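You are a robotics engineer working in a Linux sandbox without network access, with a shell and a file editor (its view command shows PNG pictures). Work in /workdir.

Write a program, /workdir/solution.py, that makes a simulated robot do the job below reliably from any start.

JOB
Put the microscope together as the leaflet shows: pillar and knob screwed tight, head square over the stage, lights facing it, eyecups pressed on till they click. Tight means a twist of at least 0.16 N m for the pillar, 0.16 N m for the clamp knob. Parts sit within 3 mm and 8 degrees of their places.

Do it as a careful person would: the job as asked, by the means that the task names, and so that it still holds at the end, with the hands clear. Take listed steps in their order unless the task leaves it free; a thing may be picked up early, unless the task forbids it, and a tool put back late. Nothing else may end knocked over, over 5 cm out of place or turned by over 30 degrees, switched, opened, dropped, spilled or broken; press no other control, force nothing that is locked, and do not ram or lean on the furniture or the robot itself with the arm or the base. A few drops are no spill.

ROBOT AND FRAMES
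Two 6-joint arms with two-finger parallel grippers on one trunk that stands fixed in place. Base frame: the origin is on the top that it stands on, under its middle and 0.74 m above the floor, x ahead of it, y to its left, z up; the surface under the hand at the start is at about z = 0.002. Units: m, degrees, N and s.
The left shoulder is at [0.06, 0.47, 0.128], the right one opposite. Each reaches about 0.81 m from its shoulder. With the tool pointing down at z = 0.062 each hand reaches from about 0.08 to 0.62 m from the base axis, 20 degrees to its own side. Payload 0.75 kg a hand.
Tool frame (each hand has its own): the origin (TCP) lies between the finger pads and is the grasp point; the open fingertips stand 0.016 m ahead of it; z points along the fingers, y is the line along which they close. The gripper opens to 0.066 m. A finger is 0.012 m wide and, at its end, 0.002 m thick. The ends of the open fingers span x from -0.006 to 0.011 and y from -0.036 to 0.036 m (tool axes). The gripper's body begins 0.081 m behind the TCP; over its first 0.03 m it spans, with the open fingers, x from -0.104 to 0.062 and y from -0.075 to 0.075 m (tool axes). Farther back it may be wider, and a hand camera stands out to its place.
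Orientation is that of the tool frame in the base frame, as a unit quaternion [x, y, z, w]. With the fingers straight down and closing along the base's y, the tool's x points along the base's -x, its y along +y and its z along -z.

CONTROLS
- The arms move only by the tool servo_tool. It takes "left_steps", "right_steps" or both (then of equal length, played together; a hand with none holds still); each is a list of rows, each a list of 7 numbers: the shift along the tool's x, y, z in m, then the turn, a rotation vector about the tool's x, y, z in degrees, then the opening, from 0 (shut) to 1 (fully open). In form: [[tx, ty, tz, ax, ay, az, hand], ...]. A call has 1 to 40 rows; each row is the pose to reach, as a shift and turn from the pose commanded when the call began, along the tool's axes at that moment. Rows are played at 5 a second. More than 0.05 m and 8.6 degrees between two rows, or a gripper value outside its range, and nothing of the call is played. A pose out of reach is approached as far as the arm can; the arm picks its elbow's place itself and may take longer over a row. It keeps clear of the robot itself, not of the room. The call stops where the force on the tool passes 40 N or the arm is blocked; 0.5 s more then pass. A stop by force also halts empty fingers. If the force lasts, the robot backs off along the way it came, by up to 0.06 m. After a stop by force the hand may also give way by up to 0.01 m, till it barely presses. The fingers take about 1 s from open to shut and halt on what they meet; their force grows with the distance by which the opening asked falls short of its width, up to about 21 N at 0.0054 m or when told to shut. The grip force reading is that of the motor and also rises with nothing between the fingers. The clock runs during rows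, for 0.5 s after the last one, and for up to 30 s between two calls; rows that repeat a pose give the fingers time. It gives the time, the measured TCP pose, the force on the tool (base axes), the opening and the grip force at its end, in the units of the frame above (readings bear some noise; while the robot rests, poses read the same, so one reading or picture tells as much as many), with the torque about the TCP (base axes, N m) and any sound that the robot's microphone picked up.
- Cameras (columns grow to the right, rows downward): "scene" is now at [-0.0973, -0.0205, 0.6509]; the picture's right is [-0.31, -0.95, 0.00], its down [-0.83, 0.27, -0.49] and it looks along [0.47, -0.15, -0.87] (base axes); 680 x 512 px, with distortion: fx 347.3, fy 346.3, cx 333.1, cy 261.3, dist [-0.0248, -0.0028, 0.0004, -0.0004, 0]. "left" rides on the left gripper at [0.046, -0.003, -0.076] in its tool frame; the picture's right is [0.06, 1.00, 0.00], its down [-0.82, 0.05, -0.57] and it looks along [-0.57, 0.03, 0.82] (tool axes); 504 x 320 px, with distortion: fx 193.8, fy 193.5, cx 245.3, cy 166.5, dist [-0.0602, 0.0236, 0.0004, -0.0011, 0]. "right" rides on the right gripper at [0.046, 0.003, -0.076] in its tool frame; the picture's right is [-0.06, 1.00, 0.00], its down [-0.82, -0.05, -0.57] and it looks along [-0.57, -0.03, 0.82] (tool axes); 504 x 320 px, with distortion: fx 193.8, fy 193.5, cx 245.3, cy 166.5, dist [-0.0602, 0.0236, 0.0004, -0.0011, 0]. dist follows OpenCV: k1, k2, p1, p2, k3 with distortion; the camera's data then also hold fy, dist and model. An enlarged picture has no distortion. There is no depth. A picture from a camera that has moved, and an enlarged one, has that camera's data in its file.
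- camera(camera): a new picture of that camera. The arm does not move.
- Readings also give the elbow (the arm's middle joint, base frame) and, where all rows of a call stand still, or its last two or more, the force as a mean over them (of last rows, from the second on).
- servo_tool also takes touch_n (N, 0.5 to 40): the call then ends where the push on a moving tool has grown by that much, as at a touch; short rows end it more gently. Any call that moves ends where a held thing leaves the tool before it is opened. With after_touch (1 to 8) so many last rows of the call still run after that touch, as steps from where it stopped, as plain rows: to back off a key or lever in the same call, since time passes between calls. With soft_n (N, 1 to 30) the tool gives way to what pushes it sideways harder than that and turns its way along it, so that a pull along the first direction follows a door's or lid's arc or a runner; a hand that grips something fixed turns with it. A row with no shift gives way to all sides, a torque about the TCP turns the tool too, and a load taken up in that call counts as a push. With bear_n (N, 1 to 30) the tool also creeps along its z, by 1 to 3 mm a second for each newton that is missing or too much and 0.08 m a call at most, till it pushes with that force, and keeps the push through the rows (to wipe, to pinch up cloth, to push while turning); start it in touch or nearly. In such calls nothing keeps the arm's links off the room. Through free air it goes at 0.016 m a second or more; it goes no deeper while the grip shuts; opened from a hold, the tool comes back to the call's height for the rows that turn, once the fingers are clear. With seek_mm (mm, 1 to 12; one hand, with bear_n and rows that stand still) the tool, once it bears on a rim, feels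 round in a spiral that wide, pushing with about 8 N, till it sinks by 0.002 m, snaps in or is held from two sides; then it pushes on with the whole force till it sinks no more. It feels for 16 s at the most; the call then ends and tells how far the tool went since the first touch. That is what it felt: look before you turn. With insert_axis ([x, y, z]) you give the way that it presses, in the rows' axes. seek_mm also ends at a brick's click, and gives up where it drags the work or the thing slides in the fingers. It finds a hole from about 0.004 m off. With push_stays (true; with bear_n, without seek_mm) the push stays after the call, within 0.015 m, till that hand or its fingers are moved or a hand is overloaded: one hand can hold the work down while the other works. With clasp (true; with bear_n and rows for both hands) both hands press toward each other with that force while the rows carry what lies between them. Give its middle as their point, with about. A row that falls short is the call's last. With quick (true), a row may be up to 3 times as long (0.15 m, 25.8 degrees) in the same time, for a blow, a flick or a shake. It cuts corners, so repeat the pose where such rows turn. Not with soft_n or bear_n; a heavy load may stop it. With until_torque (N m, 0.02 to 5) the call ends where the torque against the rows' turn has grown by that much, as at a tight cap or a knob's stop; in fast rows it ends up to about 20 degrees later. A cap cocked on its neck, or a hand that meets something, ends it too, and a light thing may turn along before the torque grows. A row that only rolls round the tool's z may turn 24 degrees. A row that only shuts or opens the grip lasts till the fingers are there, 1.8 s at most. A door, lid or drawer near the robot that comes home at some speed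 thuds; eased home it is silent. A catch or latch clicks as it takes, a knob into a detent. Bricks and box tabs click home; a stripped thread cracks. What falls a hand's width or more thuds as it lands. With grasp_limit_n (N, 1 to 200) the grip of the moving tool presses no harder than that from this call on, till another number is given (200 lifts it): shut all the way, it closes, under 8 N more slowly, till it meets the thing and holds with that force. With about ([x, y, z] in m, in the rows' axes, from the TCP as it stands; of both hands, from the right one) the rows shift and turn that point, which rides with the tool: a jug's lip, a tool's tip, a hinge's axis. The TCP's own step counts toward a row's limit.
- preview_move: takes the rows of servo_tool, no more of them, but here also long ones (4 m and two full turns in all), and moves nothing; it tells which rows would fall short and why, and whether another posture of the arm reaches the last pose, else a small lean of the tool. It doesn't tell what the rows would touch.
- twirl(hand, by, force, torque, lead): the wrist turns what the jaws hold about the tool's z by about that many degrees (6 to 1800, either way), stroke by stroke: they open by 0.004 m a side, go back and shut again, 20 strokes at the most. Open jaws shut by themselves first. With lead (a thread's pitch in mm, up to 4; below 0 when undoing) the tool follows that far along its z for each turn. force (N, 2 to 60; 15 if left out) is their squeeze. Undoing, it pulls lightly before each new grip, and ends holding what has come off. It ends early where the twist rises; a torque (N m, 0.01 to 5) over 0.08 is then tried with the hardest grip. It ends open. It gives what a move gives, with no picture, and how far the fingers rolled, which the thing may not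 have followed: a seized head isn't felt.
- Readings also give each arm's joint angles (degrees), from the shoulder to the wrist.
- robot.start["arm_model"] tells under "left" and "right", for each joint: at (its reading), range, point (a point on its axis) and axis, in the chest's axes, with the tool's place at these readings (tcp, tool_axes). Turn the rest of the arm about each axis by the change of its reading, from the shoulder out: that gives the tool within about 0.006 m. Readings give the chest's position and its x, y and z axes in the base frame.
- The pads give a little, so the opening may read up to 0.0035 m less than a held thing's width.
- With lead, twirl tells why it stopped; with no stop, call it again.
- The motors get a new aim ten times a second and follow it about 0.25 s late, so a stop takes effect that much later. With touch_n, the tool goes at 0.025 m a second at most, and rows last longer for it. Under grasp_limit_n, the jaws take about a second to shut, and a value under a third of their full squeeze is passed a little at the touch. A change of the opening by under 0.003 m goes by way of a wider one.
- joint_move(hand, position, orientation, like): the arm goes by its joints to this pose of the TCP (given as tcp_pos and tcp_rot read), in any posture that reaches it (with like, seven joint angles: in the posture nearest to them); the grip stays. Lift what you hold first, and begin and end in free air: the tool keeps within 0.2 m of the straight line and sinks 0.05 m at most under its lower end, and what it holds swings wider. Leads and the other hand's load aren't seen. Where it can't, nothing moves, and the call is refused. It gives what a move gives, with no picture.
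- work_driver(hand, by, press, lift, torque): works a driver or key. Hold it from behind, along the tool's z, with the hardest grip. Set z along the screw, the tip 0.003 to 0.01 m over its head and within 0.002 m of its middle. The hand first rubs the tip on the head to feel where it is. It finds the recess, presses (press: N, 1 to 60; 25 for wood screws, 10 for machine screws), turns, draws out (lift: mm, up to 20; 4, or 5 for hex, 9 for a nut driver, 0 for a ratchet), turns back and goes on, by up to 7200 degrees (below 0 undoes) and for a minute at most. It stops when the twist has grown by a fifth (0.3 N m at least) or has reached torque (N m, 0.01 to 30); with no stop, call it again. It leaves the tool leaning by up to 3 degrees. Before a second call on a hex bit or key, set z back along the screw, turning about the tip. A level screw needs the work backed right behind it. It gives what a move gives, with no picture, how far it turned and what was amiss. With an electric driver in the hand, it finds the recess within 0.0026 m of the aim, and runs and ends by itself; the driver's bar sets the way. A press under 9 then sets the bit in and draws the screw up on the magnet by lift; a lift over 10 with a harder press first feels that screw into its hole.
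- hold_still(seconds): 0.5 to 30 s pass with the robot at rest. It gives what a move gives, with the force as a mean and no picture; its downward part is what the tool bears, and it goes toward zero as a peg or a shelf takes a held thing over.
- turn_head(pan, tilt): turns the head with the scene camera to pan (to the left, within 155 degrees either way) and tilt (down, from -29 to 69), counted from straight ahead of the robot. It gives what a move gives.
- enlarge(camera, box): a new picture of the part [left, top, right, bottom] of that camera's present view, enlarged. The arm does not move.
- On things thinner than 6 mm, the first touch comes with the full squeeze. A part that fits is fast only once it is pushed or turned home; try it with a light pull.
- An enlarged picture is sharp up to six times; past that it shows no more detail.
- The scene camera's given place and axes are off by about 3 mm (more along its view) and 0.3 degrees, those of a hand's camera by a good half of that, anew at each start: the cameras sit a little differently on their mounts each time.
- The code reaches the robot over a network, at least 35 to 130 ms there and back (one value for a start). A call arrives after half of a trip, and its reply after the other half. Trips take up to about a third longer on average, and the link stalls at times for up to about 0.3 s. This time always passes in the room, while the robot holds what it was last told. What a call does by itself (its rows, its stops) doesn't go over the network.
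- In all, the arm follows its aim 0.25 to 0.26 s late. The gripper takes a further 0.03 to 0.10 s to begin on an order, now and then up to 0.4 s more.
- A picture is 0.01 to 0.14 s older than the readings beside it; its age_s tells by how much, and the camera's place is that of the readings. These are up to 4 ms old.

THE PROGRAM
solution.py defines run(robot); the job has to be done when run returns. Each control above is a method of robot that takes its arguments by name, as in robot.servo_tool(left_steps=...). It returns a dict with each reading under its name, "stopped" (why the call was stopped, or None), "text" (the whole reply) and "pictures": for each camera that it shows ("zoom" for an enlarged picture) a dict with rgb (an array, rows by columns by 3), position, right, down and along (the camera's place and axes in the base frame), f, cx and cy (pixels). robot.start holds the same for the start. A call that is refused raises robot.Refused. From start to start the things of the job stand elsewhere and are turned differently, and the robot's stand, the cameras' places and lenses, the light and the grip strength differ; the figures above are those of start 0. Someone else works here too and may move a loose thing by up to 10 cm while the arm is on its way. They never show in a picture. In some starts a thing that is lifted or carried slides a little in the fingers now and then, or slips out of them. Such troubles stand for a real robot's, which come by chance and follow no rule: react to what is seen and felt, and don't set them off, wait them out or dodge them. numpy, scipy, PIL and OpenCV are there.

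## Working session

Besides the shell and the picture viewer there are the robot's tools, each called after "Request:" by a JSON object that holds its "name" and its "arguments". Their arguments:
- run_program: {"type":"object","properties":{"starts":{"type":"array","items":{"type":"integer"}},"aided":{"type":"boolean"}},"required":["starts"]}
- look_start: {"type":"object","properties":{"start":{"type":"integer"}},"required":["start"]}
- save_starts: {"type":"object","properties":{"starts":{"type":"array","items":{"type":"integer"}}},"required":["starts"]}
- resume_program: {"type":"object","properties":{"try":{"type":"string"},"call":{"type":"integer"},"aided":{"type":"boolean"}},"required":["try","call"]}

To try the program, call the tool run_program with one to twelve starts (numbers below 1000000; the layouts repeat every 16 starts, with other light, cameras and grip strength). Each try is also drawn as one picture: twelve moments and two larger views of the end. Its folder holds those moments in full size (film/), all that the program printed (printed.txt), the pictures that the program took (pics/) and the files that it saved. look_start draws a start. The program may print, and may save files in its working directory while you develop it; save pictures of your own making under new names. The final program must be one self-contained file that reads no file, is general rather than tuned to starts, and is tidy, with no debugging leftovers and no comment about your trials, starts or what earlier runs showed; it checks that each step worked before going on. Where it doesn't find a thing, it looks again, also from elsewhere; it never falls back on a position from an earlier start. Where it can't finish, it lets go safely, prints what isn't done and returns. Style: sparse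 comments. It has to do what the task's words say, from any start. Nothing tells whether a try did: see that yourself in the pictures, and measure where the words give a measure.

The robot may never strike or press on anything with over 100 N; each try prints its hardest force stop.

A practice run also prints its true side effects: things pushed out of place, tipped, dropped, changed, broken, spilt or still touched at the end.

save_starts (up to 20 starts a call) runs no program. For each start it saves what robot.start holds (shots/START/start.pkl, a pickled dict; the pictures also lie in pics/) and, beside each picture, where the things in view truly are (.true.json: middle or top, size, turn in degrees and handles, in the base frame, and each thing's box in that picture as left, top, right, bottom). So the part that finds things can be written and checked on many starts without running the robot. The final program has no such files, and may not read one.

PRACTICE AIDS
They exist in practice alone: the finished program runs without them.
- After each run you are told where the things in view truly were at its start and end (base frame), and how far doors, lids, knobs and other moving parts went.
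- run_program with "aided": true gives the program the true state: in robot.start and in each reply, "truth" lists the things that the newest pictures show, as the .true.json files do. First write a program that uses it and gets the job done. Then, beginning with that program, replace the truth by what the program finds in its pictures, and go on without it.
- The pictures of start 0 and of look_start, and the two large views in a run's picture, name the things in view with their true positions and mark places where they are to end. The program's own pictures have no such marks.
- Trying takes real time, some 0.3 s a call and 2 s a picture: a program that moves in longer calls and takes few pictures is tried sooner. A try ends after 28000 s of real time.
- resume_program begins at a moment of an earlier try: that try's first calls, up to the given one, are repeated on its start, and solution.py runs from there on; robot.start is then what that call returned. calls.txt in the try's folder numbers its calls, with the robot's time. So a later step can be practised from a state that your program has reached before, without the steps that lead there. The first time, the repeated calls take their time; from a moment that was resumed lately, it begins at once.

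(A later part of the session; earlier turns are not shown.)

```bash
cd /workdir; ls; wc -l src/*.py dev/*.py
```

```text
__pycache__
dev
pics
runs
shots
solution.py
src
start0
    98 src/a_geom.py
    40 src/b_kin.py
   162 src/c_mesh.py
    70 src/d_parts.py
   223 src/e_view.py
   171 src/f_scan.py
   216 src/g_arm.py
   287 src/h_plan.py
   284 src/i_bench.py
   183 src/j_hands.py
   280 src/k_job.py
    65 dev/ba.py
    53 dev/ba_init.py
    16 dev/ba_show.py
    68 dev/collect1.py
    55 dev/collect2.py
    29 dev/exp1.py
   123 dev/hook.py
    28 dev/lib.py
     9 dev/looks.py
    23 dev/mk_layouts.py
    45 dev/models.py
    24 dev/off.py
     7 dev/respot.py
    11 dev/sheet.py
     8 dev/sub.py
    19 dev/t_plan.py
    18 dev/t_scan.py
    27 dev/x.py
  2642 total
```

```bash
cd /workdir; cat src/a_geom.py src/g_arm.py
```

```text
import itertools
from copy import copy
from functools import cached_property

import cv2
import numpy as np
from scipy.spatial import cKDTree
from scipy.spatial.transform import Rotation

MM = 0.001
EX, EY, EZ = np.eye(3)


def vec(*a):
    return np.array(a, float)


def unit(v):
    return v / (np.linalg.norm(v, axis=-1, keepdims=True) + 1e-12)


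def norm(v):
    return float(np.linalg.norm(v))


def rot(axis, degrees=None):
    v = np.asarray(axis, float)
    return cv2.Rodrigues(v if degrees is None else unit(v) * np.radians(degrees))[0]


def rotvec(R):
    return Rotation.from_matrix(R[:3, :3]).as_rotvec()


def pose(R=None, p=None):
    T = np.eye(4)
    if R is not None:
        T[:3, :3] = R[:3, :3]
    if p is not None:
        T[:3, 3] = p
    return T


def shift(*p):
    return pose(p=np.ravel(p))


def inv(T):
    return pose(T[:3, :3].T, -T[:3, :3].T @ T[:3, 3])


def apply(T, points):
    return points @ T[:3, :3].T + T[:3, 3]


def gap(A, B):
    """Shift and turn (rotation vector) that take pose A to pose B, in the base's axes."""
    return np.r_[B[:3, 3] - A[:3, 3], rotvec(B[:3, :3] @ A[:3, :3].T)]


def moved(T, d):
    return pose(rot(d[3:]) @ T[:3, :3], T[:3, 3] + d[:3])


def turned(T, axis, degrees, about=None):
    about = T[:3, 3] if about is None else about
    R = rot(axis, degrees)
    return pose(R, about - R @ about) @ T


def angle(a, b):
    return float(np.degrees(np.arccos(np.clip(unit(a) @ unit(b), -1, 1))))


def swing(a, b):
    """The least rotation that takes direction a to direction b."""
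    axis = np.cross(a, b)
    if norm(axis) < 1e-9:
        axis = np.cross(a, EX if abs(unit(a)[0]) < 0.9 else EY)
    return rot(axis, angle(a, b))


def heading(v):
    return float(np.degrees(np.arctan2(v[1], v[0])))


def level(degrees):
    return vec(np.cos(np.radians(degrees)), np.sin(np.radians(degrees)), 0)


def wrap(degrees):
    return (degrees + 180) % 360 - 180


def tool_axes(along, closing):
    z = unit(along)
    y = unit(closing - z * (closing @ z))
    return np.column_stack([np.cross(y, z), y, z])


# ---------------------------------------------------------------- the arms

WIDEST = 0.066
PLAY = vec(0.32, 0.46, 0.53, 0.21, 0.11, 0.33)  # degrees by which friction keeps each joint behind its aim
STIFFNESS = 2000  # N for each m by which the aim lies too deep
SAG = vec(0, -0.65, -0.55, 0.1, 0, 0)


class Trouble(Exception):
    pass


def zoom_box(view, points, border):
    at = view.project(points)
    low, high = np.maximum(at.min(0) - border, 0), np.minimum(at.max(0) + border, view.size)
    return [int(v) for v in np.r_[low, high]] if np.all(high - low > 12) else None


class Eye(Body):
    """One of the robot's cameras, on the head or on an arm."""

    def __init__(self, robot, name, picture, arm=None):
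        super().__init__(parent=arm and arm.hand)
        self.robot, self.name, self.arm = robot, name, arm
        self.T, self.white = camera_pose(picture), white_of(picture)
        self.lens, self.mount = view_of(picture, self, self.white), self.local

    def view(self, balance=False):
        picture = self.robot.camera(camera=self.name)['pictures'][self.name]
        if balance:
            self.white = white_of(picture)
        if self.arm:
            self.arm.note(camera_pose(picture) @ inv(self.mount), self.arm.q)
        return view_of(picture, self, self.white)

    def zoom(self, points, border=8):
        """A list with an enlarged view of the points, or with none if they are out of sight."""
        box = zoom_box(self.lens, points, border)
        return [view_of(self.robot.enlarge(camera=self.name, box=box)['pictures']['zoom'], self, self.white)] if box else []

    def tiles(self, box, across, down):
        us, vs = np.linspace(box[0], box[2], across + 1), np.linspace(box[1], box[3], down + 1)
        pairs = [np.array([[us[i], vs[j]], [us[i + 1], vs[j + 1]]]) for i in range(across) for j in range(down)]
        return [view for pair in pairs for view in self.zoom(self.lens.eye + self.lens.rays(pair), 3)]


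class Arm:
    """An arm, with a running estimate of how its true joints and hand differ from their readings."""

    def __init__(self, robot, side):
        self.robot, self.side = robot, side
        self.hand = Body(PALM)
        self.fingers = [Body(mesh, parent=self.hand) for mesh in FINGERS]
        self.error = np.zeros(12)
        self.spread = np.diag(np.r_[1.2, 1.2, 1.5, 2.2, 2.5, 2.5, [3 * MM] * 3, [0.006] * 3] ** 2)
        self.q, self.held, self.grasp, self.opening = None, None, None, WIDEST
        self.calibrated = self.clicked = False
        self.read(robot.start)
        self.aim, self.play = self.q, PLAY
        self.eye = Eye(robot, side, robot.start['pictures'][side], self)

    @property
    def T(self):
        return self.hand.T

    def true(self, q):
        return moved(chain(self.side, q + self.error[:6])[0], self.error[6:])

    def reach(self, poses, margin=1.0):
        """The readings at which the hand truly has these poses; NaN where it can't."""
        q = joints_for(self.side, rot(-self.error[9:]) @ poses[..., :3, :3], poses[..., :3, 3] - self.error[6:9]) - self.error[:6]
        good = np.all((q > LIMITS[:, 0] + margin) & (q < LIMITS[:, 1] - margin), -1) & (q[..., 4] > 8)
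        return np.where(good[..., None], q, np.nan)

    def joints(self, T, margin=1.0):
        q = self.reach(T, margin)
        return None if np.isnan(q).any() else q

    def near(self, T):
        q = self.joints(T, -5)
        if q is None:
            raise Trouble(f'the {self.side} arm does not reach')
        return q

    def note(self, T, q):
        """Takes up a reading of the tool's pose, with joint angles that are near it."""
        weight = np.repeat([1 / (0.1 * MM), 1 / 0.001], 3)
        J = weight[:, None] * jacobian(self.side, q)
        q = q + np.linalg.solve(J.T @ J + np.eye(6) / 0.3 ** 2, J.T @ (weight * gap(chain(self.side, q)[0], T)))
        if self.q is not None:
            travel = np.abs(q - self.q)
            self.spread += np.diag(np.r_[0.03 ** 2 * (travel + travel.mean()), np.repeat([0.1 * MM, 0.0002], 3) ** 2 * (travel.sum() + 10)])
        self.q, self.hand.T = q, self.true(q)

    def read(self, reply):
        value = lambda name: reply[f'{self.side}_{name}']
        self.note(pose(Rotation.from_quat(value('tcp_rot')).as_matrix(), value('tcp_pos')),
                  np.delete(value('joint angles'), 2) * MIRROR[self.side])
        self.width, self.force, self.torque = value('grip_width'), vec(*value('force')), vec(*value('torque'))
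        for finger, sign in zip(self.fingers, (1, -1)):
            finger.local = shift(0, sign * self.width / 2, 0)
        return reply

    def slopes(self):
        return np.hstack([jacobian(self.side, self.q + self.error[:6]), np.eye(6)])

    def doubt(self):
        A = self.slopes()
        return np.linalg.inv(A @ self.spread @ A.T)

    def learn(self, covariance):
        """Takes up the hand's pose as the pictures have just shown it."""
        A, seen = self.slopes(), self.T
        before = A @ self.spread @ A.T
        gain = self.spread @ A.T @ np.linalg.inv(before)
        self.error += gain @ gap(self.true(self.q), seen)
        self.error[6:] += gap(self.true(self.q), seen)
        self.spread += gain @ (covariance + np.linalg.inv(doubt(0.4, 0.12)) - before) @ gain.T

    def links(self):
        """Bodies that enclose the upper arm, the forearm and the hand."""
        places = chain(self.side, self.q)[1]
        return [Body(LINK, pose(swing(EZ, b - a), a)) for a, b in zip(places[1:3], places[2:4])] + [self.hand] + self.fingers

    def servo(self, rows, **options):
        reply = self.read(self.robot.servo_tool(**{self.side + '_steps': [[float(v) for v in row] for row in rows]}, **options))
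        self.clicked |= 'click' in reply['text']
        if 'commanded pose is now the measured' in reply['text']:
            self.aim = self.q - SAG
        return reply

    def stay(self, rows=1, **options):
        return self.servo([[0] * 6 + [self.opening / WIDEST]] * rows, **options)

    def grip(self, opening, newtons=200):
        self.opening = min(opening, WIDEST)
        self.stay(2, grasp_limit_n=newtons)

    def press(self, newtons, rows=5, **options):
        """Pushes straight down."""
        now, lower = (chain(self.side, q)[0] for q in (self.q, self.near(raised(self.T, -0.01))))
        axis = now[:3, :3].T @ unit(lower[:3, 3] - now[:3, 3])
        reply = self.stay(rows, bear_n=newtons, insert_axis=[float(v) for v in axis], **options)
        sunk = self.near(raised(self.T, -newtons / STIFFNESS))
        if not reply['stopped']:
            self.aim = sunk + np.clip(8 * (sunk - self.q), -self.play, self.play)

    def relax(self):
        """Takes the aim back to where the arm stands, so that it presses on nothing."""
        step = inv(chain(self.side, self.aim + SAG)[0]) @ chain(self.side, self.q + SAG)[0]
        self.aim = self.q
        self.servo([np.r_[step[:3, 3], np.degrees(rotvec(step)), self.opening / WIDEST] * np.r_[[s] * 6, 1] for s in (0.5, 1)])

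    def roll(self, to, stride=23, **options):
        """Turns the last joint to that angle; tells whether something stopped it."""
        steps = np.linspace(0, to - self.aim[5], int(abs(to - self.aim[5]) / stride) + 2)[1:]
        stopped = self.servo([[0, 0, 0, 0, 0, a, self.opening / WIDEST] for a in steps], **options)['stopped']
        self.aim = np.r_[self.aim[:5], self.q[5]]
        return bool(stopped)

    def follow(self, path, touching=False):
        """Plays joint angles, a row each, aiming ahead of the joints' friction."""
        while len(path):
            part, path = path[:20], path[20:]
            start, before, rows, play = self.q, self.q, [], self.play
            lead = old_lead = np.clip(self.aim - self.q, -play, play)
            origin = inv(chain(self.side, self.aim + SAG)[0])
            for q in part:
                lead = np.clip(lead + 8 * (q - before), -play, play)
                step, before, self.aim = origin @ chain(self.side, q + lead + SAG)[0], q, q + lead
                rows.append(np.r_[step[:3, 3], np.degrees(rotvec(step)), self.opening / WIDEST])
            reply = self.servo(rows)
            if reply['stopped']:
                raise Trouble(f'the {self.side} arm was stopped: {reply["stopped"]}')
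            if not touching:
                if np.abs(before - start).max() < 2:
                    beyond = np.clip((self.q - before) * np.sign(lead), -0.2, 0.2) * (np.abs(lead - old_lead) > 1.5 * play)
                    self.play = np.clip(play - 0.2 * beyond, 0.4 * PLAY, 1.4 * PLAY)
                driven = (np.abs(self.q - start) > 0.25) & (np.abs(lead) == play)
                self.aim = self.q + np.where(driven, np.sign(lead) * self.play, np.clip(self.aim - self.q, -self.play, self.play))

    def paced(self, stations, stride):
        """Rows through the joint angles of the stations, with a gentle start and end."""
        fine = np.concatenate([np.linspace(a, b, int(np.abs(b - a).max() / 4) + 2) for a, b in zip(stations, stations[1:])])
        poses = [chain(self.side, q)[0] for q in fine]
        steps = np.array([gap(a, b) for a, b in zip(poses, poses[1:])])
        cost = np.maximum(np.linalg.norm(steps[:, :3], axis=1) / stride, np.degrees(np.linalg.norm(steps[:, 3:], axis=1)) / 6.5)
        way = np.r_[0, np.cumsum(cost + 1e-9)]
        speeds = np.r_[0.5, np.ones(int(way[-1])), 0.5] if way[-1] > 0.2 else np.ones(1)
        marks = np.cumsum(speeds) / speeds.sum() * way[-1]
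        return np.column_stack([np.interp(marks, way, column) for column in fine.T])

    def line(self, A, B, margin=1.0):
        """Joint angles along the straight line between two poses, or None."""
        d = gap(A, B)
        stations = [self.joints(moved(A, d * s), margin) for s in np.linspace(0, 1, int(norm(d[:3]) / 0.015) + 2)]
        if any(q is None for q in stations) or np.abs(np.diff(stations, axis=0)).max() > 45:
            return None
        return stations

    def glide(self, T, stride=0.015, touching=False):
        stations = self.line(self.T, T, -5)
        if stations is None:
            raise Trouble(f'the {self.side} arm has no straight way')
        self.follow(self.paced([self.q] + stations[1:], stride), touching)

    def settle(self, T, mm=0.8, point=np.zeros(3)):
        """Brings a point that rides on the hand to its place."""
        for tries in range(6):
            miss = apply(T, point) - apply(self.T, point)
            slack = mm * (1 + 0.1 * tries)
            if norm(miss * (1, 1, 0.6)) < slack * MM and np.degrees(norm(gap(self.T, T)[3:])) < max(slack, 0.8):
                break
            self.glide(T)
```

```bash
cd /workdir; cat src/b_kin.py src/c_mesh.py src/d_parts.py
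```

```text
SHOULDER = {'left': vec(0.06, 0.47, 0.128), 'right': vec(0.06, -0.47, 0.128)}
UPPER_ARM, FOREARM, HAND = vec(0.06, 0, 0.3), 0.3, 0.2
LIMITS = np.array([[-175, 175], [-104, 70], [2, 178], [-175, 175], [-105, 126], [-175, 175]], float)
MIRROR = {'left': vec(-1, 1, 1, -1, 1, -1), 'right': np.ones(6)}
FLANGE = np.column_stack([-EZ, EY, EX])


def chain(side, q):
    """The tool's pose, and each joint's place and axis, at joint angles q."""
    R0 = rot(EZ, q[0])
    R2 = R0 @ rot(EY, q[1] + q[2] - 90)
    R4 = R2 @ rot(EX, q[3]) @ rot(EY, q[4])
    shoulder = SHOULDER[side]
    elbow = shoulder + R0 @ rot(EY, q[1]) @ UPPER_ARM
    wrist = elbow + FOREARM * R2[:, 0]
    tool = pose(R4 @ rot(EX, q[5]) @ FLANGE, wrist + HAND * R4[:, 0])
    places = np.array([shoulder, shoulder, elbow, wrist, wrist, wrist])
    return tool, places, np.array([EZ, R0[:, 1], R0[:, 1], R2[:, 0], R4[:, 1], R4[:, 0]])


def jacobian(side, q):
    T, places, axes = chain(side, q)
    return np.radians(np.vstack([np.cross(axes, T[:3, 3] - places).T, axes.T]))


def joints_for(side, R, p):
    """Joint angles for tool poses (elbow up, wrist bent down); NaN where they are too far."""
    x, y, z = np.moveaxis(p - HAND * R[..., 2] - SHOULDER[side], -1, 0)
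    upper, d, lean = norm(UPPER_ARM), np.sqrt(x * x + y * y + z * z), np.arctan2(UPPER_ARM[0], UPPER_ARM[2])
    d = np.where((d > 0.1) & (d < upper + FOREARM - 0.002), d, np.nan)
    q0 = np.arctan2(y, x)
    q1 = np.arctan2(np.hypot(x, y), z) - np.arccos((upper ** 2 + d ** 2 - FOREARM ** 2) / (2 * upper * d)) - lean
    q2 = np.arccos((d ** 2 - upper ** 2 - FOREARM ** 2) / (2 * upper * FOREARM)) + lean
    along = np.stack([np.cos(q0) * np.sin(q1 + q2), np.sin(q0) * np.sin(q1 + q2), np.cos(q1 + q2)], -1)
    across = np.stack([-np.sin(q0), np.cos(q0), 0 * q0], -1)
    M = np.stack([along, across, np.cross(along, across)], -2) @ R @ FLANGE.T
    return np.degrees(np.stack([q0, q1, q2, np.arctan2(M[..., 1, 0], -M[..., 2, 0]), np.arccos(np.clip(M[..., 0, 0], -1, 1)),
                                np.arctan2(M[..., 0, 1], M[..., 0, 2])], -1))


# ---------------------------------------------------------------- shapes

BLUE, BLACK, GREY, WOOD, WHITE, STEEL, ROBOT, NOTHING = range(8)


def piece(profile, colour, at=None, half=(0, 0), sides=32):
    """The surface that a profile of (r, z) points in mm sweeps round an axis, or round a rectangle."""
    if any(half):
        arc = np.linspace(0, 90, sides // 4 + 1)
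        turn = np.radians(np.concatenate([arc + 90 * k for k in range(4)]))
        corner = np.repeat([[1, 1], [-1, 1], [-1, -1], [1, -1]], len(arc), 0) * vec(*half)
    else:
        turn = np.linspace(0, 2 * np.pi, sides, endpoint=False)
        corner = np.zeros((sides, 2))
    outward = np.column_stack([np.cos(turn), np.sin(turn)])
    rings = np.array([np.column_stack([(corner + r * outward) * (r != 0), 0 * turn + z]) for r, z in profile])
    if at is not None:
        rings = apply(at, rings)
    return rings * MM, np.broadcast_to(colour, len(profile) - 1)


def rod(a, b, r, colour, sides=12):
    a, b = vec(*a), vec(*b)
    return piece([(0, 0), (r, 0), (r, norm(b - a)), (0, norm(b - a))], colour, pose(swing(EZ, b - a), a), sides=sides)


def loft(sections, colour):
    """A solid through rectangles (z, x0, x1, y0, y1) in mm, given from the lowest up."""
    rings = np.array([[(x1, y1, z), (x0, y1, z), (x0, y0, z), (x1, y0, z)] for z, x0, x1, y0, y1 in sections], float)
    caps = [np.tile(rings[k].mean(0), (1, 4, 1)) for k in (0, -1)]
    return np.concatenate([caps[0], rings, caps[1]]) * MM, [colour] * (len(sections) + 1)


def block(low, high, colour):
    return loft([(z, low[0], high[0], low[1], high[1]) for z in (low[2], high[2])], colour)


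class Mesh:
    def __init__(self, *pieces):
        points, quads, colours, edges, self.groups = [], [], [], [], []
        v0 = f0 = 0
        for rings, colour in pieces:
            m, n = rings.shape[:2]
            v = v0 + np.arange(m * n).reshape(m, n)
            f = f0 + np.arange((m - 1) * n).reshape(m - 1, n)
            w = np.roll(v, -1, 1)
            points.append(rings.reshape(-1, 3))
            quads.append(np.stack([v[:-1], w[:-1], w[1:], v[1:]], -1).reshape(-1, 4))
            colours.append(np.repeat(colour, n))
            one = np.ones_like(f)
            edges.append(np.stack([v[:-1], w[:-1], np.roll(f, 1, 0), f, one], -1).reshape(-1, 5))
            edges.append(np.stack([v[:-1], v[1:], np.roll(f, 1, 1), f, 0 * one], -1).reshape(-1, 5))
            self.groups.append(slice(f0, f0 + f.size))
            v0, f0 = v0 + v.size, f0 + f.size
        self.points, self.quads, self.colours = map(np.concatenate, (points, quads, colours))
        q = self.corners = self.points[self.quads]
        cross = np.cross(q[:, 2] - q[:, 0], q[:, 3] - q[:, 1])
        self.areas = np.linalg.norm(cross, axis=1) / 2
        self.normals = cross / (2 * self.areas[:, None] + 1e-30)
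        e = np.concatenate(edges)
        self.edges = e = e[np.linalg.norm(self.points[e[:, 0]] - self.points[e[:, 1]], axis=1) > 0.05 * MM]
        bend = np.sum(self.normals[e[:, 2]] * self.normals[e[:, 3]], 1)
        self.sharp = (bend < 0.8) | (self.colours[e[:, 2]] != self.colours[e[:, 3]])
        self.balls = []
        for g in self.groups:
            p = q[g].reshape(-1, 3)
            middle = (p.min(0) + p.max(0)) / 2
            self.balls.append((middle, np.linalg.norm(p - middle, axis=1).max()))
        self.middle = (self.points.min(0) + self.points.max(0)) / 2
        self.radius = np.linalg.norm(self.points - self.middle, axis=1).max()

    def dots(self, spacing):
        """Points about that far apart all over the surface."""
        points = []
        for a, b, c, d in self.corners[self.areas > 0]:
            s, t = (np.linspace(0, 1, int(1.5 * max(norm(e), norm(f)) / spacing) + 2) for e, f in ((b - a, c - d), (d - a, c - b)))
            s, t = s[:, None, None], t[:, None]
            points.append(((a + s * (b - a)) * (1 - t) + (d + s * (c - d)) * t).reshape(-1, 3))
        points = np.concatenate(points)
        return points[np.unique(np.round(points / spacing), axis=0, return_index=True)[1]]

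    @cached_property
    def skin(self):
        return self.dots(3 * MM)

    def facing(self, eye):
        return np.sum(self.normals * (eye - self.corners[:, 0]), 1) > 0

    def cast(self, eye, rays):
        """Distance to the first face along each unit ray, and that face's number."""
        depth, face = np.full(len(rays), np.inf), np.zeros(len(rays), int)
        front = self.facing(eye)
        for group, (middle, radius) in zip(self.groups, self.balls):
            to = middle - eye
            near = np.flatnonzero(to @ to - np.maximum(rays @ to, 0) ** 2 < radius ** 2)
            faces = group.start + np.flatnonzero(front[group])
            if not len(near) or not len(faces):
                continue
            q = self.corners[faces] - eye
            walls = np.cross(q, np.roll(q, -1, 1))
            d = rays[near]
            inside = d @ walls[:, 0].T <= 1e-15
            for k in (1, 2, 3):
                inside &= d @ walls[:, k].T <= 1e-15
            i, j = np.nonzero(inside)
            n = self.normals[faces[j]]
            t = np.sum(n * q[j, 0], 1) / np.minimum(np.sum(n * d[i], 1), -1e-9)
            order = np.argsort(-t)
            order = order[t[order] < depth[near[i[order]]]]
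            depth[near[i[order]]], face[near[i[order]]] = t[order], faces[j[order]]
        return depth, face

    def outline(self, eye):
        front = self.facing(eye)
        a, b = front[self.edges[:, 2]], front[self.edges[:, 3]]
        return self.edges[(a != b) | (a & b & self.sharp), :2]


class Body:
    """A rigid thing or a camera, placed on its parent or else in the base frame."""

    def __init__(self, mesh=None, local=None, parent=None, kind=None):
        self.mesh, self.parent, self.kind = mesh, parent, kind
        self.local = np.eye(4) if local is None else local

    @property
    def T(self):
        return self.local if self.parent is None else self.parent.T @ self.local

    @T.setter
    def T(self, T):
        self.local = T if self.parent is None else inv(self.parent.T) @ T

    @property
    def middle(self):
        return apply(self.T, self.mesh.middle)

    def attach(self, parent):
        T = self.T
        self.parent = parent
        self.T = T

    def rides_on(self, other):
        return self is other or (self.parent is not None and self.parent.rides_on(other))


def cast(bodies, eye, rays):
    """Distance, colour, normal and body number of what each ray meets first."""
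    depth, colour = np.full(len(rays), np.inf), np.full(len(rays), NOTHING)
    normal, who = np.zeros((len(rays), 3)), np.full(len(rays), -1)
    for k, body in enumerate(bodies):
        T, mesh = body.T, body.mesh
        to = apply(T, mesh.middle) - eye
        near = np.flatnonzero(to @ to - np.maximum(rays @ to, 0) ** 2 < mesh.radius ** 2)
        if len(near):
            t, face = mesh.cast(apply(inv(T), eye), rays[near] @ T[:3, :3])
            first = t < depth[near]
            i, face = near[first], face[first]
            depth[i], colour[i], normal[i], who[i] = t[first], mesh.colours[face], mesh.normals[face] @ T[:3, :3].T, k
    return depth, colour, normal, who


# ---------------------------------------------------------------- the parts (sizes in mm)

STAGE, STUD, SOCKET, TUBE = -35.1, 61.9, 54.1, 31.0
NECK = [(0, 0, 36.8), (0, 0, 54.2), (3.9, 0, 62.3), (10, 0, 64.6)]


def socket(x, y, foot, top, colour):
    walls = [piece([(r, z)], colour, shift(x, y, 0), (half - r,) * 2, 12)[0]
             for r, half, z in ((5.5, 9.9, foot), (5.5, 9.9, top), (0.8, 6.7, top), (0.1, 5.2, top - 1.5), (0.1, 5.2, foot))]
    return np.concatenate(walls), [colour] * 4


MESHES = {
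    'base': Mesh(
        piece([(0, 0), (21.6, 0), (21.6, 17), (0, 17)], WHITE, half=(48.4, 71.4), sides=16),
        piece([(36, 17), (36, 21), (32, 21), (30.5, 19.5), (30.5, 18.5), (0, 18.5)], [WHITE] * 4 + [BLACK], shift(0, STAGE, 0)),
        piece([(20.2, 17), (20.2, 20), (4.6, 20), (4.6, 30), (0, 30)], [WHITE, WHITE, STEEL, STEEL], shift(0, STUD, 0), sides=24),
        *[socket(x, STAGE, 17, 28.4, BLACK) for x in (-SOCKET, SOCKET)]),
    'plate': Mesh(piece([(0, 0), (29.8, 0), (29.8, 8), (0, 8)], BLUE, sides=48)),
    'light': Mesh(
        block((-4.75, -4.75, 0), (4.75, 4.75, 10), STEEL),
        piece([(0, 10), (7.8, 10), (7.8, 33.9), (5, 36.8), (0, 36.8)], BLACK, sides=24),
        *[rod(a, b, 2.8, STEEL) for a, b in zip(NECK, NECK[1:])],
        piece([(0, 0), (4.4, 0), (6.9, 4.1), (6.9, 14.8), (5, 14.8), (0, 14.8)], [BLACK] * 4 + [STEEL],
              pose(rot(EY, 128), (9.2, 0, 64.8)), sides=24)),
    'pillar': Mesh(piece([(0, 0), (15, 0), (15, 95), (10, 95), (10, 138), (3.6, 138), (3.6, 148), (0, 148)], STEEL)),
    'bracket': Mesh(
        piece([(10.2, 0), (17, 0), (17, 44.5), (10.2, 44.5), (10.2, 0)], WHITE, shift(0, STUD - STAGE, 0)),
        piece([(25.3, 13.5), (31, 13.5), (31, 30), (25.3, 30), (25.3, 13.5)], WHITE),
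        block((-15.8, 28.4, 1), (15.8, 82.5, 43.4), WHITE),
        *[rod((s * 15.9, 47.3, 23.6), (s * 28.5, 47.3, 23.6), 13.8, BLACK, 24) for s in (-1, 1)]),
    'knob': Mesh(piece([(0, 0), (9.9, 0), (9.9, 12.1), (16.6, 12.1), (16.6, 21.2), (14.9, 23), (0, 23)], BLACK)),
    'head': Mesh(
        piece([(0, 0), (24.3, 0), (24.3, 10.5), (24.3, 15), (24.3, 42.3)], [BLACK, BLACK, WOOD, BLACK]),
        piece([(0, 42.3), (16, 42.3), (16, 74.6), (11, 79.7), (0, 79.7)], WHITE, half=(32, 11.5), sides=16),
        *[piece([(14.9, 79.7), (14.9, 103), (12.6, 103), (11.6, 101), (11.6, 81), (0, 81)], BLACK, shift(x, 0, 0))
          for x in (-TUBE, TUBE)]),
    'eyepiece': Mesh(piece([(0, 0), (11.35, 0), (11.35, 18.8), (14.7, 18.8), (14.7, 32.8), (12.9, 32.8), (12.9, 37.3),
                            (11.8, 39.2), (8, 39.2), (0, 39.2)], [STEEL] * 2 + [BLACK] * 6 + [BLUE])),
    'eyecup': Mesh(piece([(13.8, 0), (16.5, 0), (16.5, 5), (19, 18.8), (15.5, 18.8), (13.8, 5), (13.8, 0)],
                         [GREY, BLACK, BLACK, GREY, GREY, GREY])),
    'rack': Mesh(
        piece([(0, 0), (3, 0), (3, 10), (0, 10)], WOOD, half=(25, 82), sides=8),
        *[socket(0, y, 10, 22, WOOD) for y in (-55, 7)], rod((0, 62, 10), (0, 62, 22), 5, WOOD)),
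}
COUNT = {'base': 1, 'head': 1, 'bracket': 1, 'rack': 1, 'pillar': 1, 'plate': 1, 'eyepiece': 2, 'eyecup': 2, 'knob': 1, 'light': 2}
ROUND = ('plate', 'pillar', 'knob', 'eyepiece', 'eyecup')

# The directions in a part that can point up when it rests: the usual ones, and those after a fall.
USUAL = {kind: [EZ] for kind in COUNT} | {
    'pillar': [EZ, vec(1, 0, 0)],
    'light': [vec(-0.96, 0, 0.28)] + [vec(x, s * y, z) for x, y, z in ((-0.07, 1, 0.02), (-0.7, 0.7, 0.1), (0.6, 0.8, 0)) for s in (-1, 1)]}
FALLEN = {
    'eyepiece': [vec(1, 0, -0.17), vec(1, 0, 0), -EZ], 'eyecup': [vec(1, 0, -0.13), -EZ], 'knob': [vec(1, 0, -0.5), EX, -EZ],
    'head': [EY, -EY, -EZ], 'bracket': [-EZ, vec(1, 0.15, 0), vec(-1, 0.15, 0)]}

FINGER = [(-81, -25, 22, 5.7, 21.5), (-61, -25, 23, 5.7, 21.5), (-54, -26, 29, 5, 21), (-47, -24, 27, 4.4, 19),
          (-41, -22, 20.5, 3.8, 17), (16.3, -2.5, 7.7, 0, 2.6)]
FINGERS = [Mesh(loft(FINGER, ROBOT)), Mesh(loft([(z, x0, x1, -y1, -y0) for z, x0, x1, y0, y1 in FINGER], ROBOT))]
PALM = Mesh(block((-32, -75, -111), (32, 75, -81), ROBOT), block((30, -16, -111), (62, 16, -64), ROBOT),
            block((-104, -30, -155), (-30, 30, -88), ROBOT), block((-45, -45, -240), (45, 45, -111), ROBOT))
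LINK = Mesh(rod((0, 0, -50), (0, 0, 350), 60, ROBOT))


def resting(kind, up, yaw=0.0, at=(0, 0), floor=0.001):
    """The pose of a part that lies on the floor with its middle over a point."""
    mesh, R = MESHES[kind], rot(EZ, yaw) @ swing(up, EZ)
    return pose(R, np.r_[at[:2] - (R @ mesh.middle)[:2], floor - (mesh.points @ R[2]).min()])
```

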